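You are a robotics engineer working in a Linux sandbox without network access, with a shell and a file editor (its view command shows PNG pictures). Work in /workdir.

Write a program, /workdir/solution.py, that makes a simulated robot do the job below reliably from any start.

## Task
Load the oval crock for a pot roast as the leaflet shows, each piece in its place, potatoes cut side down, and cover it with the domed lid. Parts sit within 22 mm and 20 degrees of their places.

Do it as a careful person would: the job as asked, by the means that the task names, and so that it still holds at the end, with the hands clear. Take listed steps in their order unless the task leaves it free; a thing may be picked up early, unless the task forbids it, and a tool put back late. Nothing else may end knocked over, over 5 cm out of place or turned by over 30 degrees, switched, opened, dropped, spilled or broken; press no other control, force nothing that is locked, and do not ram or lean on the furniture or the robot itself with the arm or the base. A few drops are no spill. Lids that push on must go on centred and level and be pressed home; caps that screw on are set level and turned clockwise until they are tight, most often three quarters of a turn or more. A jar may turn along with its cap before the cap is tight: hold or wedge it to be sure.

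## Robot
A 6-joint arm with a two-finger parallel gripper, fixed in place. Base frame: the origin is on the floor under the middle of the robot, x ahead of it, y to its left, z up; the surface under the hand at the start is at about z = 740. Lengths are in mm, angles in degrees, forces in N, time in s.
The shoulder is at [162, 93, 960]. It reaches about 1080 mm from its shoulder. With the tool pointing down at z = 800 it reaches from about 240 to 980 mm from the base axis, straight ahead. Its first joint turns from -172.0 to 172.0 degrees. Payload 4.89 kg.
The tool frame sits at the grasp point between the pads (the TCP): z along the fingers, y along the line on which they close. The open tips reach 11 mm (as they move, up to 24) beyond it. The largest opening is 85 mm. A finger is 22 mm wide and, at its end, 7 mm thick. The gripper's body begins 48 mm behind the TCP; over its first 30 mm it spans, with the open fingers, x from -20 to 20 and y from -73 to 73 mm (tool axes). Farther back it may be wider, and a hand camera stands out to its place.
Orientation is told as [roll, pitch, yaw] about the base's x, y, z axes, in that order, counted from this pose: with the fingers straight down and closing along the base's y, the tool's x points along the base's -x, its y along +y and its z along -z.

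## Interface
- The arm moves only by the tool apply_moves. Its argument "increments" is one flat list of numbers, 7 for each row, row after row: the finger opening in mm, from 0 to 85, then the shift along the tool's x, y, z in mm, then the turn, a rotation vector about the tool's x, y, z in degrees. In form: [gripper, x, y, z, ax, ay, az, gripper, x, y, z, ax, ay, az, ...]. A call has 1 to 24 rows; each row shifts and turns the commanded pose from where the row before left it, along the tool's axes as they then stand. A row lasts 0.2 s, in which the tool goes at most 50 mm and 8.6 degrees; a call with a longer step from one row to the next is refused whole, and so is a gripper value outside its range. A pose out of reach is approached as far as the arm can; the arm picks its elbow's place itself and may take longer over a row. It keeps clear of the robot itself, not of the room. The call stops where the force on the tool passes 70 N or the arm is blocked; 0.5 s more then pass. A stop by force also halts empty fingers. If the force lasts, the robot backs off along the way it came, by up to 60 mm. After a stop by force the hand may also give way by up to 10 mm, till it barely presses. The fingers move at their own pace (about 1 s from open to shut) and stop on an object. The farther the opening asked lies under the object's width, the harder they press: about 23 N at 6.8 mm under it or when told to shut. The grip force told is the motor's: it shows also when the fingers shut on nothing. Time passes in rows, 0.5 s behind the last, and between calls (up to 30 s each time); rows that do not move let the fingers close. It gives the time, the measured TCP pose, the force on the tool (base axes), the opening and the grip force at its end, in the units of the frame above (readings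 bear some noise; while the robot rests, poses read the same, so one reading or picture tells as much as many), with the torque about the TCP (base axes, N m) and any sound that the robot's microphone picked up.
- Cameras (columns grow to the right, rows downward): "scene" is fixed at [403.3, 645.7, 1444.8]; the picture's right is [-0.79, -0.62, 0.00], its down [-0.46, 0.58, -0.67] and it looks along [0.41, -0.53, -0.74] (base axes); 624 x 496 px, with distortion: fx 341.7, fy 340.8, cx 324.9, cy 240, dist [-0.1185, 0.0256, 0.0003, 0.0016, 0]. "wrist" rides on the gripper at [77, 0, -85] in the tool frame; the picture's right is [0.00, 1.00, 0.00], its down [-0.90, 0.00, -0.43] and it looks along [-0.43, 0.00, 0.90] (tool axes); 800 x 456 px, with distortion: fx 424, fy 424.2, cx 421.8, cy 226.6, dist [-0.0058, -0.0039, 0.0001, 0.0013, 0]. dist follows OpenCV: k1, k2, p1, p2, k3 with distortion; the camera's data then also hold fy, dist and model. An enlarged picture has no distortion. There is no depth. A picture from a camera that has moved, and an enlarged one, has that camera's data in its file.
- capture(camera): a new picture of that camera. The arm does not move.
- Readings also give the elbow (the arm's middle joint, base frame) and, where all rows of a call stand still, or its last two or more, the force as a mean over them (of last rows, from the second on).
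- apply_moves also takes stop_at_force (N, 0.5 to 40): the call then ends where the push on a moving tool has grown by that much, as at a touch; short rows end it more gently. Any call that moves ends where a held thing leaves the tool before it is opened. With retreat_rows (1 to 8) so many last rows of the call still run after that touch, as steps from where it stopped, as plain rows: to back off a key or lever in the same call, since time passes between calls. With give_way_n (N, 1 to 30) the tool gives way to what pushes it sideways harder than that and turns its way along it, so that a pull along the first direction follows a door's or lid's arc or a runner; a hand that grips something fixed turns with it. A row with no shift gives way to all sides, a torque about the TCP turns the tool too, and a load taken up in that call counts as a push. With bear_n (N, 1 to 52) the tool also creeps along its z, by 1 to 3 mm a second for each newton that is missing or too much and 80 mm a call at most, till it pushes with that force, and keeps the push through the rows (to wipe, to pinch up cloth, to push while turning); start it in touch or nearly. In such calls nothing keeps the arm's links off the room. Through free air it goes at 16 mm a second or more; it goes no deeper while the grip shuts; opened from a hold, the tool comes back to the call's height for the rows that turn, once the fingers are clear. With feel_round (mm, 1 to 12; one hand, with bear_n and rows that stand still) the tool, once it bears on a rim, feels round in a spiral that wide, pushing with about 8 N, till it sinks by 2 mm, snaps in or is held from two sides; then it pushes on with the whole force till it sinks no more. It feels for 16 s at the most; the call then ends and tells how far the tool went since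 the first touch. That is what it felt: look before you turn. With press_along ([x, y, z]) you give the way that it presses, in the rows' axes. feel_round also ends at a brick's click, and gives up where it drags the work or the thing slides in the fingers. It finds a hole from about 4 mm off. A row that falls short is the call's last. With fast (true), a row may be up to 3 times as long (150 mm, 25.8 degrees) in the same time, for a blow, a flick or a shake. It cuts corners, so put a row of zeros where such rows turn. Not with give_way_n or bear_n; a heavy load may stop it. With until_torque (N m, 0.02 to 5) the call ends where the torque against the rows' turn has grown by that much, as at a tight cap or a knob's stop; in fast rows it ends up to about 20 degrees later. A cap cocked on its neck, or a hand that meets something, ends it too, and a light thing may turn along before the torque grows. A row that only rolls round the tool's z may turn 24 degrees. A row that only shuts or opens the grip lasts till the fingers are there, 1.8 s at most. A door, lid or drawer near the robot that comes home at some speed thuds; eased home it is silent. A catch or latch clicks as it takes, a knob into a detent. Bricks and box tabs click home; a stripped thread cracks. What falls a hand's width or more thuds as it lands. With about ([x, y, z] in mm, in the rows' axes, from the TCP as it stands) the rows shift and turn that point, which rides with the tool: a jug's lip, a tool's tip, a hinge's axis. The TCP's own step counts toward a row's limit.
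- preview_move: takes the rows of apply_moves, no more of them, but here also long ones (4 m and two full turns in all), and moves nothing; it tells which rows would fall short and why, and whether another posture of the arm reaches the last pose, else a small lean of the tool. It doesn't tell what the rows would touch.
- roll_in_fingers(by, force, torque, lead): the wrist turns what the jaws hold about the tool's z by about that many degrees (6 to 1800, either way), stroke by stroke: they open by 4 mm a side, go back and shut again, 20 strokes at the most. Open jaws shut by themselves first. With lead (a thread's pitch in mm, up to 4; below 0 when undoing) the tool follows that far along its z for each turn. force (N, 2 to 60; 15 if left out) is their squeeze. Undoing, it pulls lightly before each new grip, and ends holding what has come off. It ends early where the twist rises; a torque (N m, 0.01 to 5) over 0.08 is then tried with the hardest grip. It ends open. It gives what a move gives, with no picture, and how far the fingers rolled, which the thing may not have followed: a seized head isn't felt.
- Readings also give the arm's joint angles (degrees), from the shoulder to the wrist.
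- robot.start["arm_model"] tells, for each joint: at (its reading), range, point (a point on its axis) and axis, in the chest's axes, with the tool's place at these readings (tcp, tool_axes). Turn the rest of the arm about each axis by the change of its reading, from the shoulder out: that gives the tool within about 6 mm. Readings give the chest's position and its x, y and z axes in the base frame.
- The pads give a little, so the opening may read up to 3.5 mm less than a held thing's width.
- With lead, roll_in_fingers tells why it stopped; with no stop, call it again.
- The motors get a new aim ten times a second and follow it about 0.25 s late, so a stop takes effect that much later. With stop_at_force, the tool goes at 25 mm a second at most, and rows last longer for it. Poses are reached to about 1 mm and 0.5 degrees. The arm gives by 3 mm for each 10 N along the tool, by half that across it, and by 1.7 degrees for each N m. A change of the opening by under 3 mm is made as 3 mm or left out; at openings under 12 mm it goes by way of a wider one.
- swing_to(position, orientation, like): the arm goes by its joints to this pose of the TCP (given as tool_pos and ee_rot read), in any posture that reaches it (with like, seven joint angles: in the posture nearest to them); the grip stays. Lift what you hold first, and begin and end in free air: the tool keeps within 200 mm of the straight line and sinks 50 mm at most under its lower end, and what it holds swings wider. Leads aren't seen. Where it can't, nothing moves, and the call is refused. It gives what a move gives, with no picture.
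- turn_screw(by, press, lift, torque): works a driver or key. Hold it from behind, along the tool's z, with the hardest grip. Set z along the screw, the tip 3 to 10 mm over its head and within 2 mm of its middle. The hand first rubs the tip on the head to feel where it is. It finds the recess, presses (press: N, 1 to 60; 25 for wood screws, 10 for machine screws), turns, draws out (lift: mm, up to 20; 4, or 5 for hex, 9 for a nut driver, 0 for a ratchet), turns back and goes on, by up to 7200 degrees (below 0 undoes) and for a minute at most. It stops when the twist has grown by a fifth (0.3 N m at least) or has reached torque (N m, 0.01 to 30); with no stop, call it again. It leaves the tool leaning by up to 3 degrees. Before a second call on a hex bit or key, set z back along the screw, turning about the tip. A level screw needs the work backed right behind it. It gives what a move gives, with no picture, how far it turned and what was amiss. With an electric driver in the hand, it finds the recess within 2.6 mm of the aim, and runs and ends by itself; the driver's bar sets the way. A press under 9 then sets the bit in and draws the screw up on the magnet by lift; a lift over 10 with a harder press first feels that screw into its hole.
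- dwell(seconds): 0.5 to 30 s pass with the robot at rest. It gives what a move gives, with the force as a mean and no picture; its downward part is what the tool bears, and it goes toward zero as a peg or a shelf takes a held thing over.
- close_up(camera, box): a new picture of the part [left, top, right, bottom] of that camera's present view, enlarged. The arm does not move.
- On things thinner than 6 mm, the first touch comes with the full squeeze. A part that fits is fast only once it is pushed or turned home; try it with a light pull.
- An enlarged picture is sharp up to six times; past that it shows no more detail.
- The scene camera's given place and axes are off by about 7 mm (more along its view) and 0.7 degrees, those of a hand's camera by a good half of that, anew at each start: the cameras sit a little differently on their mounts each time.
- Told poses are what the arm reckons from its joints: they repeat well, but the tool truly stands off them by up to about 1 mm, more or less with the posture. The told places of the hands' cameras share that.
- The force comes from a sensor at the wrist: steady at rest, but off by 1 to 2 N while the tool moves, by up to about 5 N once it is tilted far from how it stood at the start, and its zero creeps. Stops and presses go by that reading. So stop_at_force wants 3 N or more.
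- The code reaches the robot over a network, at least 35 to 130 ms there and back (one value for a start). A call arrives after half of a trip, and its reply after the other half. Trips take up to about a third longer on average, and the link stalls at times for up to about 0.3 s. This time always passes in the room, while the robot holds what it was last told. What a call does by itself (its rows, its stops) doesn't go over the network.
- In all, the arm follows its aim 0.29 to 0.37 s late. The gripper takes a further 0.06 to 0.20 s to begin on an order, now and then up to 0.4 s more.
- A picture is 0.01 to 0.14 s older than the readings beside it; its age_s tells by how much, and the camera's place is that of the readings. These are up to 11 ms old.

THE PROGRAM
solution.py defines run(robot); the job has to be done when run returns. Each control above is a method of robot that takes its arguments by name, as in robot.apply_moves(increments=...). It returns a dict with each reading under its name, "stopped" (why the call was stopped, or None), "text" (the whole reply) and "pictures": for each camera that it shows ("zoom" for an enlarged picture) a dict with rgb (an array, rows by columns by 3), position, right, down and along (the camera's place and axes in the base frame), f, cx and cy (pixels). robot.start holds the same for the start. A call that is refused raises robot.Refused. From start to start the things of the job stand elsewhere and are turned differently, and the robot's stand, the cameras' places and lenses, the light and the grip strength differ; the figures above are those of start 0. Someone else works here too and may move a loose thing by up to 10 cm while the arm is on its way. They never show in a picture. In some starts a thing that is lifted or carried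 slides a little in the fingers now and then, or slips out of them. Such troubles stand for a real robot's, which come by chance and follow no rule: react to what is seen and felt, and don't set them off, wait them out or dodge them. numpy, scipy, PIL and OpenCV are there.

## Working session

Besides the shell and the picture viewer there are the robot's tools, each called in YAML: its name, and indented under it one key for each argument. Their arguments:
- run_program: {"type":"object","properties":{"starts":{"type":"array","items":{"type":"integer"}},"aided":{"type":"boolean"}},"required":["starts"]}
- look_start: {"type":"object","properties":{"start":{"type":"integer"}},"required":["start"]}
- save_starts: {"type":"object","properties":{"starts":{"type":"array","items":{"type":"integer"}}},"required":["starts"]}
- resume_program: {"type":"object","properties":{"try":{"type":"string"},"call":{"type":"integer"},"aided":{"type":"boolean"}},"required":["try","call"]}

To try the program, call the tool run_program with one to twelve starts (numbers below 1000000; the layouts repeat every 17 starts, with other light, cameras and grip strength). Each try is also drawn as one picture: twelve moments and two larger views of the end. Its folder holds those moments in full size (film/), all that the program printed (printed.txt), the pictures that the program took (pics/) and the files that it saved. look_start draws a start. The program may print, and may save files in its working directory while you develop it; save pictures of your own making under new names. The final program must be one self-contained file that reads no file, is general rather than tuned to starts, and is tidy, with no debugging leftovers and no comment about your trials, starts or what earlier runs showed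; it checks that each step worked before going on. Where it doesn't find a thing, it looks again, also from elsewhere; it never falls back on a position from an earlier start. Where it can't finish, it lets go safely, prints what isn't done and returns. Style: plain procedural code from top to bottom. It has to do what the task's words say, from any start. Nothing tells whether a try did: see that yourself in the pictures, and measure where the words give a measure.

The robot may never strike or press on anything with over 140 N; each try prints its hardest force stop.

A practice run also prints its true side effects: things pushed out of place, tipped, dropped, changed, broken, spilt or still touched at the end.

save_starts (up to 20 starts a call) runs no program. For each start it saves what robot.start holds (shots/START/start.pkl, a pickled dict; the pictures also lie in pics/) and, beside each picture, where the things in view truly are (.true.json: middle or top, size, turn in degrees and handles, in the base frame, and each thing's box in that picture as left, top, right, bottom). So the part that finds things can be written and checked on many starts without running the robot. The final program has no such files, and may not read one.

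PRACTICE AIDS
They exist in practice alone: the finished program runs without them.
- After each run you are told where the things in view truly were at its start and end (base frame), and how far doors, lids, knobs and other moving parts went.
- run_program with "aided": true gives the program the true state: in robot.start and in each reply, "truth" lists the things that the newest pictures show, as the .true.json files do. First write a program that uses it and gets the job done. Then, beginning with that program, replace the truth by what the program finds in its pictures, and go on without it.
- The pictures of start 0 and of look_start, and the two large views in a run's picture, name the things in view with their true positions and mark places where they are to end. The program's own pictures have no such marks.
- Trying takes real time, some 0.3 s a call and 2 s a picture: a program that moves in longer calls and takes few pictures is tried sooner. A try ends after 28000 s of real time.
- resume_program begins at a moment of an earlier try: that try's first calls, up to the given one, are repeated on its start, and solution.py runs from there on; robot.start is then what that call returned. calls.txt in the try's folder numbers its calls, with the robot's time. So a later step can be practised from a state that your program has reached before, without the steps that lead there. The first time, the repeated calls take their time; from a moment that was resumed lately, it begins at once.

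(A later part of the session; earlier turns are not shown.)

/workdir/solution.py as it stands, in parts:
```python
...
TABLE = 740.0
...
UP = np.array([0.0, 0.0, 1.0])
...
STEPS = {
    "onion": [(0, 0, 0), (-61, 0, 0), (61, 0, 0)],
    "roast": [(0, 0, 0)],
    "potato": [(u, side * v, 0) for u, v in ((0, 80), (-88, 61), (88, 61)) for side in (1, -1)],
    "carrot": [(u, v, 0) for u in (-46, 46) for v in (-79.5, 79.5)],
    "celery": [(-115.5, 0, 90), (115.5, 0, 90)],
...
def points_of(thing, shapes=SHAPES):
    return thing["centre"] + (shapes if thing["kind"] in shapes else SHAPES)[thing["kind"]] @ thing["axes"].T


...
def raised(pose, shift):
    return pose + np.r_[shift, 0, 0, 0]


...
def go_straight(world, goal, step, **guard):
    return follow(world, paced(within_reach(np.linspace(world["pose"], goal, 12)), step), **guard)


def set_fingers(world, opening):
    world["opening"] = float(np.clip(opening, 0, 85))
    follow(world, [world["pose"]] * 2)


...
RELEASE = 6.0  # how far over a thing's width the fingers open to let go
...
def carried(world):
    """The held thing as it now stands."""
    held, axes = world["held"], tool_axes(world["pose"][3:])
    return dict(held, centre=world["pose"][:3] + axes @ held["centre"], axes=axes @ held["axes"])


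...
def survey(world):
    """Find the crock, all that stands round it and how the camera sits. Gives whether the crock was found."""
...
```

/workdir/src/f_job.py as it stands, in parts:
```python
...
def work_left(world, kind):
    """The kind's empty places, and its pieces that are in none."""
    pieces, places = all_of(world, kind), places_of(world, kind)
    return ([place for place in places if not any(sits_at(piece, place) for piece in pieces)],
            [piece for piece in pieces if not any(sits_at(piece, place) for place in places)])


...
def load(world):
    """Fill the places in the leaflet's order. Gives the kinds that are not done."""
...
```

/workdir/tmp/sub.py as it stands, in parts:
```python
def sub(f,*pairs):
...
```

```bash
cd /workdir; cat src/e_know.py
```

```text
# ---------------------------------------------------------------- keeping track of things

GOOD = .6  # the least quality of a fit that counts as seen


def all_of(world, kind):
    return [thing for thing in world["things"] if family(thing["kind"]) == kind]


def small_pieces(world):
    return [thing for thing in world["things"] if thing["kind"] in COLOURS]


def forget(world, thing):
    world["things"] = others(world, thing)


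def in_crock(world, point):
    return inside(world["crock"], point)


def on_table(world, u, v):
    """A point of the table, u to the left of the crock's first place and v behind it."""
    return world["origin"] + u * np.cross(UP, world["away"]) + v * world["away"]


def ground_for(world, piece):
    """The height map of what a piece may lie on."""
    bases = ["board", "tray", "onion" if piece["kind"] == "roast" else "roast"]
    bases += ["crock"] * bool(in_crock(world, piece["centre"]) or piece["centre"][2] > SEAT)
    return height_map([thing for thing in world["things"] if thing["kind"] in bases])


LEANS = turn([[lean * np.cos(a), lean * np.sin(a), 0] for lean in range(0, 49, 3)
              for a in np.radians(np.arange(0, 360, 15 if lean else 360))])


def ways_to_rest(piece, ground):
    """How the piece would rest on uneven ground where it seems to be, and a little beside that."""
    kind = piece["kind"]
    sole = np.vstack([SHAPES[kind] * (share, share, 0) for share in np.linspace(.1, 1, 10)]) - half_height(kind) * UP
    axes = LEANS @ turn(heading(piece["axes"]) * UP)
    offsets = np.unique(sole.round(1), axis=0) @ axes.transpose(0, 2, 1)
    rim = 1.3 * offsets[0] * (1, 1, 0)
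    rise = height_at(ground, piece["centre"] + rim)
    uphill = unit((rise - rise.mean()) @ rim)
    ways = []
    for shift in (0, -2.5, 2.5, -5, 5, -8, 8):
        centre = piece["centre"] + shift * uphill
        levels = (height_at(ground, centre + offsets) - offsets[..., 2]).max(1)
        best = (levels + .5 * (1 - LEANS[:, 2, 2]) ** .5 + 99 * (LEANS[:, :, 2] @ uphill > .06)).argmin()
        ways.append(dict(piece, centre=np.r_[centre[:2], levels[best]], axes=axes[best]))
    return ways


def settle(world, thing, views):
    """Fit a thing as resting on the ground, or freely if that suits the views much better."""
    kind, ground = thing["kind"], ground_for(world, thing)
    for spans in ((12, 9, 6, 4), (5, 4, 3, 3)):
        level = levels_under(thing, ground, .3).max()
        if kind == "lid":
            level = SEAT if in_crock(world, thing["centre"]) else TABLE
        thing = fit(set_on(new_thing(kind, thing["centre"], heading(thing["axes"])), level), views, FLAT, spans)
    if kind not in COLOURS:
        return thing
    if kind not in TUMBLES and np.ptp(levels_under(thing, ground, 1.3)) > 3:
        pairs = [(way, fit(way, views, FLAT, (9, 6, 4, 3, 3))) for way in ways_to_rest(thing, ground)]
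        _, thing = max(pairs, key=lambda pair: pair[1]["quality"] - .005 * np.linalg.norm(pair[0]["centre"] - pair[1]["centre"]))
    rocks = kind == "upturned potato"  # on its round side it may lean any way
    if thing["quality"] < .9 or rocks:
        starts = [thing] + [dict(thing, centre=thing["centre"] + 6 * UP, axes=axes) for axes in LEANS[-96:-72:4] if rocks]
        spans = (12, 9, 7, 5, 4, 3, 3) if len(views) > 1 else (8, 6, 4, 3, 3)
        free = max((fit(start, views, FREE, spans) for start in starts), key=lambda piece: piece["quality"])
        free["quality"] -= .1 * (not rocks or len(views) == 1)
        thing = max(thing, free, key=lambda piece: piece["quality"])
    thing["quality"] *= bool(coloured_as(kind, thing))
    return thing


def is_known(world, piece):
    """Whether a find is just a known piece, seen at another depth or taken for another kind."""
    if (levels_under(piece, height_map(small_pieces(world)), .8) > piece["centre"][2] + 2).mean() > .3:
        return True
    rays = unit(np.array([view["position"] for view in piece["views"]]) - piece["centre"])
    for known in small_pieces(world):
        apart = known["centre"] - piece["centre"]
        in_line = np.median(np.linalg.norm(np.cross(apart, rays), axis=1)) < 17
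        if np.linalg.norm(apart) < 15 or in_line and coloured_as(known["kind"], piece):
            return True
    return False


def discover(world, views, centre, reach, kinds, least):
    """Add the small pieces of these kinds that the views show round the centre, on the table or higher up."""
    high = widened(height_map([world["crock"]] + all_of(world, "roast")), 10) > SEAT
    found = []
    for level in (TABLE + 20, TABLE + 85):
        grid = grid_round(centre, reach, 2.0, level)
        tops = [top_view(some, grid) for some in ([views] if len(views) > 3 else np.reshape(views, (-1, 1)))]
        if level < SEAT:  # a piece that lies against a known one shows better with that one greyed out
            known = height_at(widened(height_map(small_pieces(world)), 4), grid) > TABLE
            tops += [(channels * np.float32(1 - known[..., None] * (1, 0, 0)), seen) for channels, seen in tops]
        for kind in kinds:
            taken = [thing["centre"] for thing in all_of(world, family(kind))]
            for spot in np.vstack([spots(kind, grid, *top) for top in tops]):
                if (level < SEAT or height_at(high, spot)) and all(np.linalg.norm(spot - other) > 12 for other in taken):
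                    taken.append(spot)
                    yaws = range(0, PERIODS.get(kind, 1), 30 if kind == "butter" else 45)
                    tries = [fit(new_thing(kind, spot - 6 * UP, yaw), views, FLAT) for yaw in yaws]
                    found.append(settle(world, max(tries, key=lambda piece: piece["quality"]), views))
    for piece in sorted(found, key=lambda piece: -piece["quality"] + .03 * (piece["kind"] in TUMBLES)):
        sure = piece["quality"] > least + .15 * (piece["kind"] == "upturned potato")
        if sure and family(piece["kind"]) in missing(world) and not is_known(world, piece):
            world["things"].append(piece)


def discover_large(world, kind, views, centre, reach):
    """Add the roast or the lid, if the views show it round the centre."""
    levels = (TABLE + 10, FLOOR + 16) if kind == "roast" else (TABLE, SEAT)
    found = [find_large(kind, views, np.r_[centre[:2], level + half_height(kind)], reach, range(0, 180, 10), 4.0)
             for level in levels]
    best = max((settle(world, thing, views) for thing in found), key=lambda thing: thing["quality"])
    if best["quality"] > GOOD:
        world["things"].append(best)


def confirm(world, thing, views):
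    """Fit a known thing anew, or forget it if it is not there. Gives whether it is."""
    seen = settle(world, thing, views)
    there = seen["quality"] > (GOOD if np.linalg.norm(seen["centre"] - thing["centre"]) > 5 else GOOD - .2)
    if there:
        thing.update(seen)
    else:
        forget(world, thing)
    return there


def missing(world):
    return [kind for kind, places in STEPS.items() if len(all_of(world, kind)) < len(places)]


def seek(world, views, centre, reach):
    """Seek in the views whatever is missing, however it may lie."""
    for kind in {"roast", "lid"}.intersection(missing(world)):
        discover_large(world, kind, views, centre, reach)
    kinds = [kind for kind in COLOURS if family(kind) in missing(world)]
    if kinds:
        discover(world, views, centre, reach, kinds, GOOD)
    mark_work_area(world)


def orient(world, crock):
    """Take the crock's place and its short axis as the table's origin and its direction away from the robot."""
    world["origin"] = np.r_[crock["centre"][:2], TABLE + 10]
    world["away"] = crock["axes"][:, 1] * np.sign(crock["axes"][:, 1] @ crock["centre"])


def find_crock(world):
    """Look over the table from high up until the crock shows. Gives it, or None."""
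    views = []
    for bearings, pitch in (((-35, 0, 35), -5), ((70, 18, -18, -70), -15)):
        for bearing in bearings:
            travel(world, unwrapped([*(SHOULDER + turn(bearing * UP) @ (440, 0, 240)), 0, pitch, bearing]))
            views.append(snap(world))
        crock = find_large("crock", views, [650, 0, TABLE + 36], 650, range(0, 180, 10))
        if crock["quality"] > .3:
            orient(world, crock)
            views.append(look_at(world, crock["centre"], 480))
            crock = fit(crock, views[-1:], FLAT + (0, 0, 15, 0, 0, 0), (16, 12, 9, 6, 4, 4))
            if crock["quality"] > GOOD:
                crock = dict(set_on(crock, TABLE), views=views)
                calibrate([crock], world["mount"])
                return crock, views
    return None, views


# Where to look from the crock, as (to the left, behind, the picture's turn).
FOOD_LOOKS = ((-240, -210, 0), (-240, 0, -60), (-240, 190, 0), (-480, 190, 60), (-480, 0, 0), (-480, -210, 60))
MORE_LOOKS = ((-620, -100, 90), (-620, 150, 90), (-360, 280, 0), (-360, -100, 90), (0, -260, 0), (0, 190, 90),
              (260, 150, 0), (260, -200, 0), (520, 0, 0))


def look_over(world, looks, distance):
    return [look_at(world, on_table(world, u, v), distance, across=turn(twist * UP) @ world["away"])
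            for u, v, twist in looks]


def survey(world):
    """Find the crock, all that stands round it and how the camera sits. Gives whether the crock was found."""
    crock, views = find_crock(world)
    if crock is None:
        return False
    world["crock"], world["things"] = crock, [crock]
    orient(world, crock)
    views += look_over(world, ((400, -80, 0), (0, 60, 0), (0, -120, 70)), 500) + look_over(world, FOOD_LOOKS, 380)

    left = np.degrees(np.arctan2(world["away"][0], -world["away"][1]))
    for kind, u, v, level, yaw in (("board", -400, -70, 5, 90), ("tray", 0, -250, 5, 0), ("leaflet", 0, 230, 0, 180)):
        centre = np.r_[on_table(world, u, v)[:2], TABLE + level]
        thing = find_large(kind, views, centre, 160, left + yaw + np.arange(-24, 25, 4))
        if thing["quality"] > .4:
            world["things"].append(thing)
    crock.update(fit(crock, views, FLAT))
    upright = [kind for kind in COLOURS if kind not in TUMBLES]
    discover(world, views[-7:], on_table(world, -380, -30), 480, upright, .72)
    calibrate([thing for thing in world["things"] if len(thing["views"]) > 1 and thing["kind"] != "leaflet"], world["mount"])

    world["things"] = [thing for thing in world["things"] if thing["kind"] not in COLOURS]
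    for thing in world["things"]:
        thing.update(fit(thing, views, FLAT))
    discover_large(world, "roast", views[-9:], on_table(world, 0, -250), 200)
    discover_large(world, "lid", views[-10:], on_table(world, 400, -80), 200)
    discover(world, views[-7:], on_table(world, -380, -30), 480, upright, .72)
    mark_work_area(world)
    return True


def as_expected(world, thing, views):
    seen = settle(world, thing, views)
    return seen["quality"] > GOOD and np.linalg.norm(seen["centre"] - thing["centre"]) < 8 and lean_of(seen) < 10


def inspect_crock(world):
    """Look into the crock, from more sides if anything is amiss, and bring it and what it holds up to date."""
    crock = world["crock"]
    for distance in (400, 520):
        views = [look_at(world, np.r_[crock["centre"][:2], FLOOR + 20], distance, across=crock["axes"][:, 0])]
        seen = fit(crock, views, FLAT)
        if seen["quality"] < .75:
            again = find_large("crock", views, crock["centre"], 160, heading(crock["axes"]) + np.arange(-40, 41, 8))
            seen = max(seen, again, key=lambda thing: thing["quality"])
        if seen["quality"] > GOOD:
            break
    else:
        seen = dict(crock)
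    contents = [thing for thing in world["things"] if family(thing["kind"]) in STEPS and in_crock(world, thing["centre"])]
    change = seen["axes"] @ crock["axes"].T
    for thing in contents:
        thing.update(centre=seen["centre"] + change @ (thing["centre"] - crock["centre"]), axes=change @ thing["axes"])
    crock.update(seen)
    shown = sorted((thing for thing in contents if not covered(world, thing)), key=lambda thing: thing["kind"] != "roast")
    if missing(world) or not all(as_expected(world, thing, views) for thing in shown):
        views += [look_at(world, np.r_[crock["centre"][:2], FLOOR + 20], 400, .36 * turn(angle * UP) @ world["away"] - UP,
                          crock["axes"][:, 0]) for angle in (-60, 60)]
    for thing in shown:
        confirm(world, thing, views)
    seek(world, views, crock["centre"], 240)


def covered(world, thing):
    """Whether the roast or the lid lies over a thing in the crock."""
    covers = ["lid"] * (thing["kind"] != "lid") + ["roast"] * (thing["kind"] == "onion")
    return any(in_crock(world, cover["centre"]) for kind in covers for cover in all_of(world, kind))


def inward_at(world, point):
    return unit((world["crock"]["centre"] - point) * (1, 1, 0))


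def inspect_spot(world, point):
    """Look at a spot from above and from two sides, and bring what lies round it up to date."""
    point = np.r_[point[:2], TABLE + 15]
    if in_crock(world, point):
        inspect_crock(world)
        return
    sights = [-UP] + [.6 * turn(angle * UP) @ inward_at(world, point) - UP for angle in (-50, 50)]
    views = [look_at(world, point, 400, sight) for sight in sights]
    for thing in all_of(world, "tray") + all_of(world, "board"):
        if np.linalg.norm(thing["centre"] - point) < 150 and fit(thing, views, FLAT)["quality"] < GOOD:
            again = find_large(thing["kind"], views, thing["centre"], 130, heading(thing["axes"]) + np.arange(-40, 41, 5))
            thing.update(again if again["quality"] > GOOD else {})
    for thing in list(world["things"]):
        near = np.linalg.norm(thing["centre"] - point) < 130
        if near and family(thing["kind"]) in STEPS and not in_crock(world, thing["centre"]):
            confirm(world, thing, views)
    seek(world, views, point, 260)


def search(world, kind):
    """Look for a missing thing in the crock, all over the table and under the crock's rim. Gives whether it turned up."""
    count = len(all_of(world, kind))
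    inspect_crock(world)
    looks = [(on_table(world, u, v), -UP, turn(twist * UP) @ world["away"]) for u, v, twist in FOOD_LOOKS + MORE_LOOKS]
    if kind in COLOURS:
        foot = [on_table(world, -175 * np.cos(a), -145 * np.sin(a)) for a in np.radians(np.arange(-60, 241, 60))]
        looks += [(point, .8 * inward_at(world, point) - UP, None) for point in foot]
    for point, sight, across in looks if kind in COLOURS else looks[::-1]:
        if len(all_of(world, kind)) > count:
            break
        seek(world, [look_at(world, point, 400 if kind in COLOURS else 520, sight, across)], point, 330)
        if len(all_of(world, kind)) > count:
            found = all_of(world, kind)[-1]
            forget(world, found)
            inspect_spot(world, found["centre"])
    return len(all_of(world, kind)) > count
```

```bash
cd /workdir; cat src/f_job.py; cat tmp/debug.py tmp/x.py tmp/build.py
```

```text
# ---------------------------------------------------------------- the job

def places_of(world, kind):
    """The kind's places as they now lie, each as a thing standing there."""
    crock = world["crock"]
    roasts = [roast for roast in all_of(world, "roast") if in_crock(world, roast["centre"])]
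    base = roasts[0] if kind in ON_ROAST and roasts else crock
    yaw = heading(base["axes"])
    level = {"roast": FLOOR + 16, "lid": SEAT}.get(kind, FLOOR)
    places = [new_thing(kind, base["centre"] + turn(yaw * UP) @ (u, v, 0), yaw + twist) for u, v, twist in STEPS[kind]]
    if base is not crock:
        return [set_on(place, levels_under(place, height_map([base]), .5).max()) for place in places]
    return [set_on(place, level) for place in places]


def sits_at(piece, place):
    kind = place["kind"]
    room, angle = (5.5, 6) if kind == "lid" else (15, 14)
    twist = wrap(heading(piece["axes"]) - heading(place["axes"]), PERIODS[kind]) if kind in PERIODS else 0
    return (piece["kind"] == kind and np.linalg.norm(piece["centre"] - place["centre"]) < room
            and abs(twist) < angle and lean_of(piece) < (15 if kind in ON_ROAST else 7))


def work_left(world, kind):
    """The kind's empty places, and its pieces that are in none."""
    pieces, places = all_of(world, kind), places_of(world, kind)
    return ([place for place in places if not any(sits_at(piece, place) for piece in pieces)],
            [piece for piece in pieces if not any(sits_at(piece, place) for place in places)])


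def plan_move(world, piece, places):
    """Choose a grip and a target: one of the places, or a free spot for a change of grip or for turning it upright.

    Gives a dict of what was chosen, or None if the piece cannot be gripped.
    """
    kind, heights = piece["kind"], obstacles(world, piece)
    if kind in COLOURS and kind not in ON_ROAST:
        places = [] if kind in TUMBLES else [roomiest(place, heights) for place in places]
    targets = [(place, rate_holds(world, place, heights, RELEASE, False)[0], False) for place in places]
    if kind in COLOURS and not piece.get("staged"):
        spot = free_spot(world, piece)
        ways = [(family(kind), 30, 14), (kind, 0, 40)] if kind in TUMBLES else [(kind, 0, 14)]
        for lying, clear, detour in ways:
            for yaw in range(0, min(PERIODS.get(lying, 1), 180), 45):
                target = set_on(new_thing(lying, spot, yaw), spot[2] + clear)
                targets.append((target, detour + rate_holds(world, target, heights, RELEASE, False)[0], True))
    plans = []
    for slant in slants_to(world, piece):
        heights = obstacles(world, piece, slant)
        for spare, extra in ((16, 0), (8, 4)):
            costs, positions, widths = rate_holds(world, piece, heights, spare, True, slant)
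            for target, release_costs, staging in targets:
                cost, grip, release = best_pair(kind, target["kind"] != kind, costs + extra + 3 * np.linalg.norm(slant),
                                                release_costs)
                if np.isfinite(cost):
                    plans.append({"cost": cost, "grip": grip, "release": release, "target": target, "staging": staging,
                                  "pose": pose_of(positions[grip], piece["axes"] @ HOLD_AXES[grip]),
                                  "approach": approach_to(piece, slant), "width": widths[grip], "spare": spare})
    return min(plans, key=lambda plan: plan["cost"], default=None)


def aim(world, piece):
    """From just over a piece, fit it again. Gives how far it has shifted and turned, or None if it is gone."""
    view = snap(world)
    if piece["kind"] == "lid":
        knob = new_thing("knob", piece["centre"] + 35.5 * UP)
        seen = fit(knob, [view], FLAT)
        seen = dict(piece, centre=piece["centre"] + seen["centre"] - knob["centre"], quality=seen["quality"])
    elif support(piece, view)[0] < 20:
        return np.zeros(3), 0
    else:
        seen = fit(piece, [view], FLAT)
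        if lean_of(piece) > 1 and seen["quality"] > GOOD - .1 and np.linalg.norm(seen["centre"] - piece["centre"]) < 5:
            seen = fit(seen, [view] + piece["views"], FREE, (5, 4, 3, 3))
    if seen["quality"] < GOOD - .1 or np.linalg.norm(seen["centre"] - piece["centre"]) > 12:
        return None
    shift, twist = seen["centre"] - piece["centre"], wrap(heading(seen["axes"]) - heading(piece["axes"]))
    piece.update(seen)
    return shift, twist * (piece["kind"] in PERIODS)


def holding(world, width):
    """Whether the thing is still in the hand. Butter is held too lightly for the squeeze to tell."""
    held = world["held"]
    return bool(held) and (family(held["kind"]) == "butter" or world["squeeze"] > .7) and abs(world["gap"] - width) < 9


def grip(world, kind, width):
    """Close on a piece step by step, until the squeeze just holds it. Gives whether the fingers met it.

    Butter needs finer steps than the fingers can make at once, so they open a little in between.
    The opening asked has to stay within 1.5 mm of its width, or they would snap shut by 3 mm more.
    """
    fine, least = family(kind) == "butter", GRIPS[kind][5]
    for under in np.arange(0, 6, .4) if fine else (2.5, 5.7, 8.9):
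        if fine and under > 0:
            set_fingers(world, width + 4)
        set_fingers(world, width - under)
        if world["squeeze"] > least:
            break
    return world["squeeze"] > min(least, 1) and abs(world["gap"] - width) < 9


def pick(world, piece, plan):
    """Grip the piece as planned and lift it. Gives whether it is in the hand."""
    pose, approach = plan["pose"], plan["approach"]
    world["opening"] = min(plan["width"] + plan["spare"], 85.0)
    if not travel(world, within_reach(raised(pose, approach)[None])[0]):
        world["failed"].append(pose)
        return False
    change = aim(world, piece)
    if change is None:
        return False
    pose, back = within_reach(np.array([pose + np.r_[change[0], 0, 0, change[1]]]))[0], unit(approach)
    go_straight(world, raised(pose, .7 * approach), 15)
    steps = np.vstack([paced(np.array([world["pose"], raised(pose, 5 * back)]), 5), raised(pose, 2.5 * back), pose])
    if follow(world, steps, stop_at_force=5) and (world["pose"] - pose)[:3] @ back < 4:
        go_straight(world, raised(world["pose"], 1.5 * back), 5)
    if (world["pose"] - pose)[:3] @ back < 5.5:
        if grip(world, piece["kind"], plan["width"]):
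            forget(world, piece)
            take_in_hand(world, piece)
            plan.update(pose=world["pose"], width=max(plan["width"], world["gap"] - 2))
            if not go_straight(world, raised(world["pose"], approach - 15 * back), 8) and holding(world, plan["width"]):
                return True
            world["held"] = None
        set_fingers(world, plan["width"] + plan["spare"])
    world["failed"].append(pose)
    go_straight(world, raised(world["pose"], approach), 15)
    return False


def release_pose(world, target, hold):
    """The pose at which the held thing stands on the target, with the hand in that hold of it.

    A piece that is being turned upright goes as low as the steep hand can, and tips over from there.
    """
    held, axes = world["held"], target["axes"] @ HOLD_AXES[hold]
    piece = set_on(dict(held, centre=target["centre"], axes=axes @ held["axes"]), points_of(target)[:, 2].min())
    pose = pose_of(piece["centre"] - axes @ held["centre"], axes)
    if held["kind"] != target["kind"]:
        pose[2] = clear_levels(world, pose[None], widened(obstacles(world), 2))[0] - 13
    return pose


def set_down(world, pose, width):
    """Lower the held thing until it rests at the pose, let go and rise. Gives whether it went so.

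    The lid is let go just over its seat, as pressing it there would shove the crock.
    """
    start, beyond = world["pose"], {"roast": 6, "lid": -2.5}.get(world["held"]["kind"], 2.5)
    steps = np.vstack([paced(within_reach(np.linspace(np.r_[pose[:2], start[2], pose[3:]], raised(pose, 7 * UP), 8)), 5),
                       paced(np.array([raised(pose, 7 * UP), raised(pose, -beyond * UP)]), 1.3)])
    if not go_straight(world, np.r_[pose[:2], start[2], pose[3:]], 15):
        follow(world, steps, stop_at_force=4)
    rests = bool(world["held"]) and world["pose"][2] < pose[2] + (14 if world["held"]["kind"] in COLOURS else 7)
    if rests:
        piece = carried(world)
        if piece["kind"] not in TUMBLES:
            world["things"].append(new_thing(piece["kind"], piece["centre"], heading(piece["axes"])))
        world["held"] = None
        set_fingers(world, width + RELEASE)
    go_straight(world, np.r_[world["pose"][:2], start[2], world["pose"][3:]], 15)
    return rests


def put(world, plan):
    """Carry the held thing to the plan's target and set it down. Gives whether it went so."""
    pose = release_pose(world, plan["target"], plan["release"])
    if not travel(world, raised(pose, 30 * UP), stay_high=True) or not holding(world, plan["width"]):
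        return False
    if not set_down(world, pose, plan["width"]):
        world["failed"].append(pose)
        return False
    return True


def move(world, piece, plan):
    """One attempt to bring a piece to the plan's target, and a look at what came of it."""
    origin = piece["centre"].copy()
    if not pick(world, piece, plan):
        inspect_spot(world, origin)
        return
    if put(world, plan):
        if plan["staging"] and piece["kind"] not in TUMBLES:
            world["things"][-1]["staged"] = True
        inspect_spot(world, plan["target"]["centre"])
        return
    if world["held"] and travel(world, raised(plan["pose"], 30 * UP), stay_high=True):
        set_down(world, plan["pose"], plan["width"])
    last = world["pose"][:3]
    world["held"] = None
    inspect_spot(world, last)
    if missing(world) and not in_crock(world, last * (1, 1, 0) + (TABLE + 15) * UP):
        inspect_crock(world)


def next_move(world, kind):
    """The piece to move next and its plan, or None.

    What lies astray in the crock comes first, from the top down; if it is hemmed in, its neighbours do.
    """
    places, pieces = work_left(world, kind)
    strays = [piece for other in STEPS if other in COLOURS for piece in work_left(world, other)[1]
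              if in_crock(world, piece["centre"]) and not covered(world, piece)]
    pieces.sort(key=lambda piece: (not piece.get("staged"), points_of(piece)[:, 2].max() < TABLE + 35,
                                   -np.linalg.norm(piece["centre"] - SHOULDER)))
    choices = []
    for stray in sorted(strays, key=lambda piece: -piece["centre"][2]):
        choices.append((stray, places if family(stray["kind"]) == kind else []))
        choices += [(piece, []) for piece in small_pieces(world) if not covered(world, piece)
                    and 0 < np.linalg.norm(piece["centre"] - stray["centre"]) < 50]
    for piece, targets in choices + [(piece, places) for piece in pieces]:
        plan = plan_move(world, piece, targets)
        if plan:
            return piece, plan
    return None


def load(world):
    """Fill the places in the leaflet's order. Gives the kinds that are not done."""
    attempts = dict.fromkeys(STEPS, 0)
    while True:
        undone = [kind for kind in STEPS if work_left(world, kind)[0]]
        if not undone or attempts[undone[0]] > 8 + 3 * len(STEPS[undone[0]]):
            return undone
        kind = undone[0]
        attempts[kind] += 1
        chosen, pieces = next_move(world, kind), work_left(world, kind)[1]
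        if chosen:
            move(world, *chosen)
        elif pieces:
            forget(world, pieces[0])
            inspect_spot(world, pieces[0]["centre"])
        elif not search(world, kind):
            return undone


def run(robot):
    world = {"robot": robot, "opening": 85.0, "held": None, "mount": np.zeros(6), "things": [], "failed": [],
             "outside": np.zeros(CELLS, np.float32)}
    note(world, robot.start)
    undone = load(world) if survey(world) else list(STEPS)
    print("Not done: " + ", ".join(undone) if undone else "The crock is loaded and covered.")


# ================================================================ DEV ONLY
import pickle, time, traceback
np.set_printoptions(precision=1, suppress=True, linewidth=170)
LOG = []; DBG = {"n": 0, "pic": 0, "truth": [], "t": 0, "shots": []}
def log(*a):
    line = "[%d %.0f] " % (DBG["n"], DBG["t"]) + " ".join(str(x) for x in a)
    with open("log.txt", "a") as f: f.write(line + "\n")
def brief(t):
    return "%s%s y%.0f t%.0f q%.2f" % (t["kind"], t["centre"], heading(t["axes"]), angle_of(t["axes"][2, 2]), t["quality"])
def true_near(t):
    L = [x for x in DBG["truth"] if family(t["kind"])[:4] in x["name"]]
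    if not L: return ""
    x = min(L, key=lambda x: np.linalg.norm(x["centre"] - t["centre"]))
    return "err%s ty%s tt%s sz%s" % (t["centre"] - x["centre"], x["yaw"], x["tilt"], x["size"] if t["kind"] in ("celery", "herbs", "butter") else "")
class Spy:
    def __init__(s, r): s.r = r; s.start = r.start; s.Refused = r.Refused
    def __getattr__(s, name):
        def call(**k):
            reply = getattr(s.r, name)(**k); DBG["n"] += 1; DBG["t"] = reply.get("time", DBG["t"])
            if name == "capture":
                DBG["pic"] += 1; DBG["truth"] = reply.get("truth", [])
                c = [np.array(x["centre"]) for x in DBG["truth"] if "crock" in x["name"]]
                if c:
                    if np.linalg.norm(c[0] - DBG.get("crock", c[0])) > 2.5: log("  CROCKMOVED", c[0] - DBG["crock"])
                    DBG["crock"] = c[0]
            if reply.get("stopped"): log("   stop:", "touch" if "as much as was asked" in reply["stopped"] else reply["stopped"][:150], np.array(reply["tool_pos"]), "F", np.array(reply["wrist_force"]))
            if "sound" in reply.get("text", "") or "heard" in reply.get("text", ""): log("   text:", [l for l in reply["text"].split("\n") if "sound" in l or "heard" in l])
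            if "wrist_force" in reply: DBG["last"] = reply
            return reply
        return call
def hook(name, after=None, before=None):
    f = globals()[name]
    def g(*a, **k):
        if before: before(*a, **k)
        r = f(*a, **k)
        if after: after(r, *a, **k)
        return r
    globals()[name] = g
def strip(t): return {k: v for k, v in t.items() if k != "views"}
def _snap(r, w):
    DBG["shots"].append(dict(pic=DBG["pic"], call=DBG["n"], pose=w["pose"].copy(), gap=w["gap"], mount=w["mount"].copy(), truth=DBG["truth"],
                             things=[strip(t) for t in w["things"]], held=w["held"] and strip(carried(w))))
hook("snap", _snap)
hook("survey", lambda r, w: log("survey", r, "mount", w["mount"], "missing", missing(w), "\n   " + "\n   ".join(brief(t) for t in w["things"])))
hook("move", before=lambda w, p, pl: log("MOVE", brief(p), "->", pl["target"]["centre"], "cost %.1f" % pl["cost"], HOLDS[pl["grip"]], HOLDS[pl["release"]], "staging" * pl["staging"], "slant %s" % pl["approach"] if pl["approach"][2] > 50 else ""))
hook("aim", lambda r, w, p: log("  aim pic", DBG["pic"], r and (r[0], round(float(r[1]))), "q%.2f" % p["quality"], true_near(p)))
def _fingers(r, w, o): DBG.setdefault("f", []).append("%.1f>%.1f(%.1f)" % (o, w["gap"], w["squeeze"]))
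hook("set_fingers", _fingers)
hook("grip", lambda r, w, k, *a: log("  grip", k, " ".join(DBG["f"][::2] if "butter" in k else DBG["f"]), w["pose"]), lambda *a: DBG.update(f=[]))
hook("pick", lambda r, w, *a: log("  pick", r, "gap %.1f" % w["gap"], "F", np.array(DBG["last"]["wrist_force"])))
hook("set_down", before=lambda w, pose, *a: log("  set_down", pose))
hook("put", lambda r, w, *a: r or log("  PUT FAILED gap %.1f" % w["gap"]))
hook("travel", lambda r, w, goal, **k: r or log("  TRAVEL FAILED", w["pose"], goal))
hook("confirm", lambda r, w, t, v: r or log("  LOST", brief(t), true_near(t)))
hook("search", before=lambda w, k: log("SEARCH", k))
def _found(w, *a): DBG["known"] = [id(t) for t in w["things"]]
hook("seek", lambda r, w, *a: [log("  FOUND", brief(t), true_near(t)) for t in w["things"] if id(t) not in DBG["known"]], _found)
def _inspected(r, w, *a):
    t = w["things"][-1]
    log("  inspected pic", DBG["pic"], brief(t), true_near(t), "crock q%.2f" % w["crock"]["quality"], true_near(w["crock"])[:22])
    DBG["world"] = w
hook("inspect_crock", _inspected)
_run = run
def run(robot):
    t0 = time.process_time()
    try: _run(Spy(robot))
    except Exception: log(traceback.format_exc()); print(traceback.format_exc()[-600:])
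    pickle.dump(DBG["shots"], open("shots.pkl", "wb"))
    text = open("log.txt").read()
    print("t=%.0f cpu=%.0f calls=%d" % (DBG["t"], time.process_time() - t0, DBG["n"]), {k: text.count(k) for k in ("MOVE", "staging", "pick False", "PUT FAILED", "TRAVEL FAILED", "LOST", "SEARCH", "left the tool", "CROCKMOVED") if k in text})
# injected drops
DROPS = 0.0
DROP_KINDS = None
_follow = follow
def follow(world, poses, **guard):
    if DBG.get("drop") is None or not world["held"] or len(poses) < 6: return _follow(world, poses, **guard)
    k = max(1, min(int(DBG.pop("drop") * len(poses)), len(poses) - 2, 21))
    P = np.vstack([world["pose"], poses[:k + 3]]); axes = tool_axes(P[:, 3:])
    shifts = np.einsum("nij,ni->nj", axes[:-1], np.diff(P[:, :3], axis=0))
    turns = Rotation.from_matrix(axes[:-1].transpose(0, 2, 1) @ axes[1:]).as_rotvec(degrees=True)
    op = np.full(len(shifts), world["opening"]); op[k:] = min(85, world["gap"] + 7)
    note(world, world["robot"].apply_moves(increments=np.c_[op, shifts, turns].ravel().tolist()))
    log("   DROP", world["held"]["kind"], "row", k, "of", len(poses), P[k + 1, :3]); DBG["dropped"] = P[k + 1, :3]
    world["held"] = None
    return "left the tool"
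def _arm(w, plan):
    rng = DBG.setdefault("rng", np.random.default_rng(int(1e4 * abs(w["mount"].sum()))))
    if w["held"]["kind"] in (DROP_KINDS or STEPS) and not plan["staging"] and rng.random() < DROPS: DBG["drop"] = rng.random()
hook("put", before=_arm)
DROPS = .35; DROP_KINDS = ("onion","potato","carrot","celery","herbs","butter")
import glob,sys
s=''.join(open(f).read() for f in sorted(glob.glob('/workdir/src/*.py')))
if len(sys.argv)<2 or sys.argv[1]!='final': s+=open('/workdir/tmp/debug.py').read()
if len(sys.argv)>2: s+=open(sys.argv[2]).read()
compile(s,'s','exec');open('/workdir/solution.py','w').write(s);print(len(s.split('\n')),'lines')
```

```bash
cd /workdir/tmp; cat sub.py; cat > /tmp/e.py <<'EOF'
import sys; sys.path.insert(0,'/workdir/tmp')
from sub import sub
sub('f_job.py',
('''def move(world, piece, plan):''','''def let_go(world):
    """Lower a thing that is still in the hand until it touches, open the fingers and rise."""
    if world["held"]:
        start, drop = world["pose"], points_of(carried(world))[:, 2].min() - TABLE
        go_straight(world, raised(start, -drop * UP), 5, stop_at_force=4)
        world["held"] = None
        set_fingers(world, world["gap"] + RELEASE)
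        go_straight(world, start, 15)


def move(world, piece, plan):'''),
('''    last = world["pose"][:3]
    world["held"] = None
''','''    let_go(world)
    last = world["pose"][:3]
'''),
('''    undone = load(world) if survey(world) else list(STEPS)
''','''    try:
        undone = load(world) if survey(world) else list(STEPS)
    except robot.Refused as refusal:
        print(f"The robot refused a call: {refusal}")
        let_go(world)
        undone = steps_left(world)
'''),
('''        undone = [kind for kind in STEPS if work_left(world, kind)[0]]
''','''        undone = steps_left(world)
'''),
('''def plan_move(world, piece, places):''','''def steps_left(world):
    return [kind for kind in STEPS if "crock" not in world or work_left(world, kind)[0]]


def plan_move(world, piece, places):'''),
)
EOF
python3 /tmp/e.py; cd ..; python3 tmp/build.py final; tail -30 solution.py
```

```text
def sub(f,*pairs):
    f='/workdir/'+f;s=open(f).read()
    for a,b in pairs:
        if isinstance(a,tuple):
            i=s.index(a[0]);j=s.index(a[1],i) if a[1] else len(s);s=s[:i]+b+s[j:]
        else:
            assert a in s,(f,a)
            s=s.replace(a,b)
    open(f,'w').write(s)
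1434 lines
        if plan:
            return piece, plan
    return None


def load(world):
    """Fill the places in the leaflet's order. Gives the kinds that are not done."""
    attempts = dict.fromkeys(STEPS, 0)
    while True:
        undone = [kind for kind in STEPS if work_left(world, kind)[0]]
        if not undone or attempts[undone[0]] > 8 + 3 * len(STEPS[undone[0]]):
            return undone
        kind = undone[0]
        attempts[kind] += 1
        chosen, pieces = next_move(world, kind), work_left(world, kind)[1]
        if chosen:
            move(world, *chosen)
        elif pieces:
            forget(world, pieces[0])
            inspect_spot(world, pieces[0]["centre"])
        elif not search(world, kind):
            return undone


def run(robot):
    world = {"robot": robot, "opening": 85.0, "held": None, "mount": np.zeros(6), "things": [], "failed": [],
             "outside": np.zeros(CELLS, np.float32)}
    note(world, robot.start)
    undone = load(world) if survey(world) else list(STEPS)
    print("Not done: " + ", ".join(undone) if undone else "The crock is loaded and covered.")Traceback (most recent call last):
  File "/tmp/e.py", line 3, in <module>
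    sub('f_job.py',
    ~~~^^^^^^^^^^^^
    ('''def move(world, piece, plan):''','''def let_go(world):
    ^^^^^^^^^^^^^^^^^^^^^^^^^^^^^^^^^^^^^^^^^^^^^^^^^^^^^^^^^^
    ...<30 lines>...
    def plan_move(world, piece, places):'''),
    ^^^^^^^^^^^^^^^^^^^^^^^^^^^^^^^^^^^^^^^^^
    )
    ^
  File "/workdir/tmp/sub.py", line 2, in sub
    f='/workdir/'+f;s=open(f).read()
                      ~~~~^^^
FileNotFoundError: [Errno 2] No such file or directory: '/workdir/f_job.py'
```

```bash
cd /workdir; sed -i "s#sub('f_job.py'#sub('src/f_job.py'#" /tmp/e.py; python3 /tmp/e.py; python3 tmp/build.py final; tail -22 solution.py
```

```text
1453 lines
        attempts[kind] += 1
        chosen, pieces = next_move(world, kind), work_left(world, kind)[1]
        if chosen:
            move(world, *chosen)
        elif pieces:
            forget(world, pieces[0])
            inspect_spot(world, pieces[0]["centre"])
        elif not search(world, kind):
            return undone


def run(robot):
    world = {"robot": robot, "opening": 85.0, "held": None, "mount": np.zeros(6), "things": [], "failed": [],
             "outside": np.zeros(CELLS, np.float32)}
    note(world, robot.start)
    try:
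        undone = load(world) if survey(world) else list(STEPS)
    except robot.Refused as refusal:
        print(f"The robot refused a call: {refusal}")
        let_go(world)
        undone = steps_left(world)
    print("Not done: " + ", ".join(undone) if undone else "The crock is loaded and covered.")
```

run_program:
  starts: [40,41,42,43,44,45]

```text
start 40: the program ran to its end; ended at 730 s after 315 calls; force stops 0; side effects: none; picture: runs/033_start40/film.png
truly, at the start (base frame, mm): oval crock middle [737.0, 354.0, 776.0], turned -89.0 degrees; tied roast middle [481.0, 347.0, 779.0], turned -86.0 degrees; domed lid middle [650.0, 761.0, 783.0], turned -93.0 degrees; onion slice middle [809.0, 42.0, 758.0], turned -100.0 degrees; onion slice middle [858.0, -57.0, 756.0], turned -132.0 degrees; onion slice middle [724.0, -201.0, 758.0], turned 37.0 degrees; potato half middle [430.0, 189.0, 757.0], turned 162.0 degrees; potato half middle [419.0, 85.0, 751.0], turned 9.0 degrees; potato half middle [525.0, -136.0, 761.0], turned -153.0 degrees; potato half middle [513.0, -12.0, 761.0], turned -55.0 degrees; potato half middle [425.0, -37.0, 751.0], turned 135.0 degrees; potato half middle [576.0, -18.0, 761.0], turned -89.0 degrees; carrot slice middle [476.0, -248.0, 750.0], turned 138.0 degrees; carrot slice middle [562.0, -225.0, 750.0], turned 107.0 degrees; carrot slice middle [996.0, -129.0, 750.0], turned 82.0 degrees; carrot slice middle [650.0, -14.0, 760.0], turned -91.0 degrees
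truly, at the end (base frame, mm): oval crock middle [737.0, 354.0, 776.0], turned -89.0 degrees; tied roast middle [738.0, 352.0, 791.0], turned -91.0 degrees; domed lid middle [738.0, 354.0, 843.0], turned -179.0 degrees; onion slice middle [739.0, 415.0, 754.0], turned -43.0 degrees; onion slice middle [740.0, 291.0, 754.0], turned 120.0 degrees; potato half middle [681.0, 266.0, 757.0], turned 173.0 degrees; potato half middle [798.0, 268.0, 757.0], turned -22.0 degrees; potato half middle [657.0, 351.0, 757.0], turned -103.0 degrees; potato half middle [794.0, 440.0, 757.0], turned 2.0 degrees; potato half middle [679.0, 441.0, 757.0], turned 121.0 degrees; potato half middle [817.0, 355.0, 757.0], turned -57.0 degrees; carrot slice middle [817.0, 404.0, 756.0], turned 26.0 degrees; carrot slice middle [659.0, 308.0, 756.0], turned 1.0 degrees; carrot slice middle [817.0, 308.0, 756.0], turned 115.0 degrees; carrot slice middle [657.0, 400.0, 756.0], turned -123.0 degrees; celery piece middle [745.0, 236.0, 754.0], turned -87.0 degrees
The crock is loaded and covered.

start 41: the program ran to its end; ended at 895 s after 384 calls; force stops 0; side effects: none; picture: runs/033_start41/film.png
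truly, at the start (base frame, mm): oval crock middle [888.0, 305.0, 776.0], turned -87.0 degrees; tied roast middle [619.0, 273.0, 779.0], turned -86.0 degrees; domed lid middle [813.0, 706.0, 783.0], turned -89.0 degrees; onion slice middle [959.0, -8.0, 758.0], turned -100.0 degrees; onion slice middle [947.0, -119.0, 758.0], turned -166.0 degrees; onion slice middle [1084.0, -215.0, 748.0], turned -41.0 degrees; potato half middle [574.0, 79.0, 751.0], turned -41.0 degrees; potato half middle [571.0, -207.0, 751.0], turned 89.0 degrees; potato half middle [598.0, -55.0, 758.0], turned 122.0 degrees; potato half middle [574.0, -274.0, 751.0], turned 94.0 degrees; potato half middle [691.0, -2.0, 761.0], turned -21.0 degrees; potato half middle [726.0, -68.0, 761.0], turned -89.0 degrees; carrot slice middle [980.0, -210.0, 760.0], turned -63.0 degrees; carrot slice middle [881.0, -285.0, 750.0], turned 119.0 degrees; carrot slice middle [664.0, 90.0, 750.0], turned 134.0 degrees; carrot slice middle [800.0, -64.0, 760.0], turned -91.0 degrees
truly, at the end (base frame, mm): oval crock middle [888.0, 305.0, 776.0], turned -87.0 degrees; tied roast middle [890.0, 303.0, 791.0], turned -88.0 degrees; domed lid middle [888.0, 305.0, 843.0], turned -177.0 degrees; onion slice middle [892.0, 242.0, 754.0], turned -79.0 degrees; onion slice middle [890.0, 305.0, 754.0], turned -96.0 degrees; onion slice middle [890.0, 368.0, 754.0], turned 18.0 degrees; potato half middle [942.0, 392.0, 757.0], turned -6.0 degrees; potato half middle [952.0, 220.0, 757.0], turned 98.0 degrees; potato half middle [967.0, 305.0, 757.0], turned 175.0 degrees; potato half middle [825.0, 388.0, 757.0], turned 103.0 degrees; potato half middle [833.0, 216.0, 757.0], turned 31.0 degrees; potato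 half middle [808.0, 300.0, 757.0], turned -58.0 degrees; carrot slice middle [808.0, 345.0, 756.0], turned 100.0 degrees; carrot slice middle [812.0, 252.0, 756.0], turned 106.0 degrees; carrot slice middle [968.0, 262.0, 756.0], turned 150.0 degrees; carrot slice middle [965.0, 356.0, 756.0], turned -77.0 degrees
The crock is loaded and covered.

start 42: the program ran to its end; ended at 772 s after 344 calls; force stops 0; side effects: none; picture: runs/033_start42/film.png
truly, at the start (base frame, mm): oval crock middle [591.0, 5.0, 776.0], turned -89.0 degrees; tied roast middle [335.0, -8.0, 779.0], turned -87.0 degrees; domed lid middle [511.0, 391.0, 783.0], turned -91.0 degrees; onion slice middle [659.0, -308.0, 758.0], turned -100.0 degrees; onion slice middle [859.0, -384.0, 748.0], turned 100.0 degrees; onion slice middle [666.0, -545.0, 758.0], turned 94.0 degrees; potato half middle [493.0, -303.0, 761.0], turned -89.0 degrees; potato half middle [298.0, -432.0, 758.0], turned -41.0 degrees; potato half middle [390.0, -213.0, 751.0], turned -10.0 degrees; potato half middle [584.0, -304.0, 761.0], turned 155.0 degrees; potato half middle [292.0, -181.0, 751.0], turned -68.0 degrees; potato half middle [426.0, -368.0, 761.0], turned -89.0 degrees; carrot slice middle [282.0, -360.0, 750.0], turned 83.0 degrees; carrot slice middle [314.0, -580.0, 750.0], turned 27.0 degrees; carrot slice middle [739.0, -312.0, 750.0], turned -153.0 degrees; carrot slice middle [500.0, -364.0, 760.0], turned -91.0 degrees
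truly, at the end (base frame, mm): oval crock middle [591.0, 5.0, 776.0], turned -89.0 degrees; tied roast middle [592.0, 4.0, 791.0], turned -88.0 degrees; domed lid middle [592.0, 5.0, 843.0], turned -180.0 degrees; onion slice middle [590.0, 67.0, 754.0], turned -108.0 degrees; potato half middle [512.0, 4.0, 757.0], turned -53.0 degrees; potato half middle [530.0, 91.0, 757.0], turned -14.0 degrees; potato half middle [648.0, 93.0, 757.0], turned 81.0 degrees; potato half middle [671.0, 7.0, 757.0], turned 156.0 degrees; potato half middle [533.0, -84.0, 757.0], turned 77.0 degrees; potato half middle [651.0, -79.0, 757.0], turned -69.0 degrees; carrot slice middle [669.0, 52.0, 756.0], turned 149.0 degrees; carrot slice middle [670.0, -40.0, 756.0], turned 127.0 degrees; carrot slice middle [513.0, -43.0, 756.0], turned -75.0 degrees; carrot slice middle [512.0, 49.0, 756.0], turned -19.0 degrees; celery piece middle [595.0, -110.0, 754.0], turned -89.0 degrees; celery piece middle [590.0, 122.0, 754.0], turned -89.0 degrees
The crock is loaded and covered.

start 43: the program ran to its end; ended at 758 s after 323 calls; force stops 0; side effects: none; picture: runs/033_start43/film.png
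truly, at the start (base frame, mm): oval crock middle [713.0, 368.0, 776.0], turned -90.0 degrees; tied roast middle [486.0, 356.0, 779.0], turned -85.0 degrees; domed lid middle [636.0, 763.0, 783.0], turned -93.0 degrees; onion slice middle [809.0, 42.0, 758.0], turned -100.0 degrees; onion slice middle [838.0, -73.0, 758.0], turned -175.0 degrees; onion slice middle [809.0, -195.0, 758.0], turned -41.0 degrees; potato half middle [563.0, -172.0, 761.0], turned 117.0 degrees; potato half middle [641.0, -200.0, 761.0], turned -69.0 degrees; potato half middle [499.0, -90.0, 761.0], turned -93.0 degrees; potato half middle [430.0, -179.0, 751.0], turned 71.0 degrees; potato half middle [531.0, 50.0, 761.0], turned -2.0 degrees; potato half middle [576.0, -18.0, 761.0], turned -89.0 degrees; carrot slice middle [419.0, -100.0, 750.0], turned -137.0 degrees; carrot slice middle [471.0, -252.0, 750.0], turned 130.0 degrees; carrot slice middle [518.0, 140.0, 750.0], turned 121.0 degrees; carrot slice middle [650.0, -14.0, 760.0], turned -91.0 degrees
truly, at the end (base frame, mm): oval crock middle [713.0, 368.0, 776.0], turned -90.0 degrees; tied roast middle [713.0, 366.0, 791.0], turned -89.0 degrees; domed lid middle [713.0, 366.0, 843.0], turned 179.0 degrees; onion slice middle [714.0, 305.0, 754.0], turned -142.0 degrees; potato half middle [633.0, 364.0, 757.0], turned 164.0 degrees; potato half middle [791.0, 367.0, 757.0], turned -27.0 degrees; potato half middle [770.0, 281.0, 757.0], turned -105.0 degrees; potato half middle [654.0, 454.0, 757.0], turned 63.0 degrees; potato half middle [655.0, 277.0, 757.0], turned 52.0 degrees; potato half middle [773.0, 454.0, 757.0], turned -33.0 degrees; carrot slice middle [789.0, 321.0, 756.0], turned -53.0 degrees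; carrot slice middle [632.0, 416.0, 756.0], turned 166.0 degrees; carrot slice middle [633.0, 323.0, 756.0], turned 150.0 degrees; carrot slice middle [792.0, 411.0, 756.0], turned -32.0 degrees; celery piece middle [713.0, 481.0, 754.0], turned -90.0 degrees; celery piece middle [714.0, 250.0, 754.0], turned 91.0 degrees
The crock is loaded and covered.

start 44: the program ran to its end; ended at 859 s after 348 calls; force stops 0; side effects: none; picture: runs/033_start44/film.png
truly, at the start (base frame, mm): oval crock middle [817.0, 397.0, 776.0], turned -87.0 degrees; tied roast middle [572.0, 413.0, 779.0], turned -86.0 degrees; domed lid middle [754.0, 783.0, 783.0], turned -86.0 degrees; onion slice middle [909.0, 92.0, 758.0], turned -100.0 degrees; onion slice middle [688.0, -44.0, 758.0], turned -105.0 degrees; onion slice middle [1091.0, -13.0, 748.0], turned 110.0 degrees; potato half middle [611.0, 71.0, 761.0], turned 82.0 degrees; potato half middle [798.0, 95.0, 761.0], turned -159.0 degrees; potato half middle [544.0, -156.0, 757.0], turned -94.0 degrees; potato half middle [507.0, 2.0, 751.0], turned 144.0 degrees; potato half middle [540.0, 197.0, 751.0], turned 9.0 degrees; potato half middle [676.0, 32.0, 761.0], turned -89.0 degrees; carrot slice middle [612.0, -148.0, 760.0], turned -74.0 degrees; carrot slice middle [998.0, -107.0, 750.0], turned -1.0 degrees; carrot slice middle [673.0, 113.0, 760.0], turned 39.0 degrees; carrot slice middle [750.0, 36.0, 760.0], turned -91.0 degrees
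truly, at the end (base frame, mm): oval crock middle [817.0, 397.0, 776.0], turned -87.0 degrees; tied roast middle [816.0, 395.0, 791.0], turned -87.0 degrees; domed lid middle [817.0, 395.0, 843.0], turned -177.0 degrees; onion slice middle [821.0, 334.0, 754.0], turned -80.0 degrees; onion slice middle [817.0, 395.0, 754.0], turned -26.0 degrees; onion slice middle [813.0, 456.0, 754.0], turned 173.0 degrees; potato half middle [879.0, 313.0, 757.0], turned 52.0 degrees; potato half middle [736.0, 386.0, 757.0], turned -129.0 degrees; potato half middle [897.0, 399.0, 757.0], turned -87.0 degrees; potato half middle [869.0, 484.0, 757.0], turned -161.0 degrees; potato half middle [752.0, 479.0, 757.0], turned -33.0 degrees; potato half middle [762.0, 304.0, 757.0], turned -35.0 degrees; carrot slice middle [740.0, 345.0, 756.0], turned -56.0 degrees; carrot slice middle [891.0, 446.0, 756.0], turned 0.0 degrees; carrot slice middle [897.0, 355.0, 756.0], turned 61.0 degrees; carrot slice middle [734.0, 438.0, 756.0], turned -86.0 degrees
The crock is loaded and covered.

start 45: the program ran to its end; ended at 824 s after 341 calls; force stops 0; side effects: none; picture: runs/033_start45/film.png
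truly, at the start (base frame, mm): oval crock middle [843.0, 332.0, 776.0], turned -89.0 degrees; tied roast middle [588.0, 350.0, 779.0], turned -84.0 degrees; domed lid middle [781.0, 719.0, 783.0], turned -86.0 degrees; onion slice middle [909.0, 42.0, 758.0], turned -100.0 degrees; onion slice middle [946.0, -34.0, 758.0], turned -172.0 degrees; onion slice middle [961.0, -241.0, 748.0], turned 85.0 degrees; potato half middle [831.0, -164.0, 761.0], turned -107.0 degrees; potato half middle [603.0, 203.0, 759.0], turned -137.0 degrees; potato half middle [689.0, -220.0, 757.0], turned 21.0 degrees; potato half middle [651.0, -137.0, 761.0], turned -166.0 degrees; potato half middle [564.0, -14.0, 761.0], turned -9.0 degrees; potato half middle [676.0, -18.0, 761.0], turned -89.0 degrees; carrot slice middle [806.0, -99.0, 760.0], turned -154.0 degrees; carrot slice middle [543.0, 77.0, 755.0], turned -179.0 degrees; carrot slice middle [624.0, 141.0, 750.0], turned 52.0 degrees; carrot slice middle [750.0, -14.0, 760.0], turned -91.0 degrees
truly, at the end (base frame, mm): oval crock middle [843.0, 332.0, 776.0], turned -89.0 degrees; tied roast middle [844.0, 328.0, 791.0], turned -89.0 degrees; domed lid middle [842.0, 333.0, 843.0], turned 180.0 degrees; onion slice middle [844.0, 272.0, 754.0], turned -40.0 degrees; onion slice middle [843.0, 394.0, 754.0], turned -112.0 degrees; onion slice middle [844.0, 333.0, 754.0], turned 121.0 degrees; potato half middle [762.0, 330.0, 757.0], turned -67.0 degrees; potato half middle [783.0, 418.0, 757.0], turned -93.0 degrees; potato half middle [923.0, 334.0, 757.0], turned 98.0 degrees; potato half middle [902.0, 247.0, 757.0], turned -174.0 degrees; potato half middle [901.0, 419.0, 757.0], turned 48.0 degrees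; potato half middle [785.0, 245.0, 757.0], turned -35.0 degrees; carrot slice middle [763.0, 377.0, 756.0], turned -178.0 degrees; carrot slice middle [920.0, 288.0, 756.0], turned -148.0 degrees; carrot slice middle [920.0, 379.0, 756.0], turned 37.0 degrees; carrot slice middle [765.0, 286.0, 756.0], turned -96.0 degrees
The crock is loaded and covered.
```

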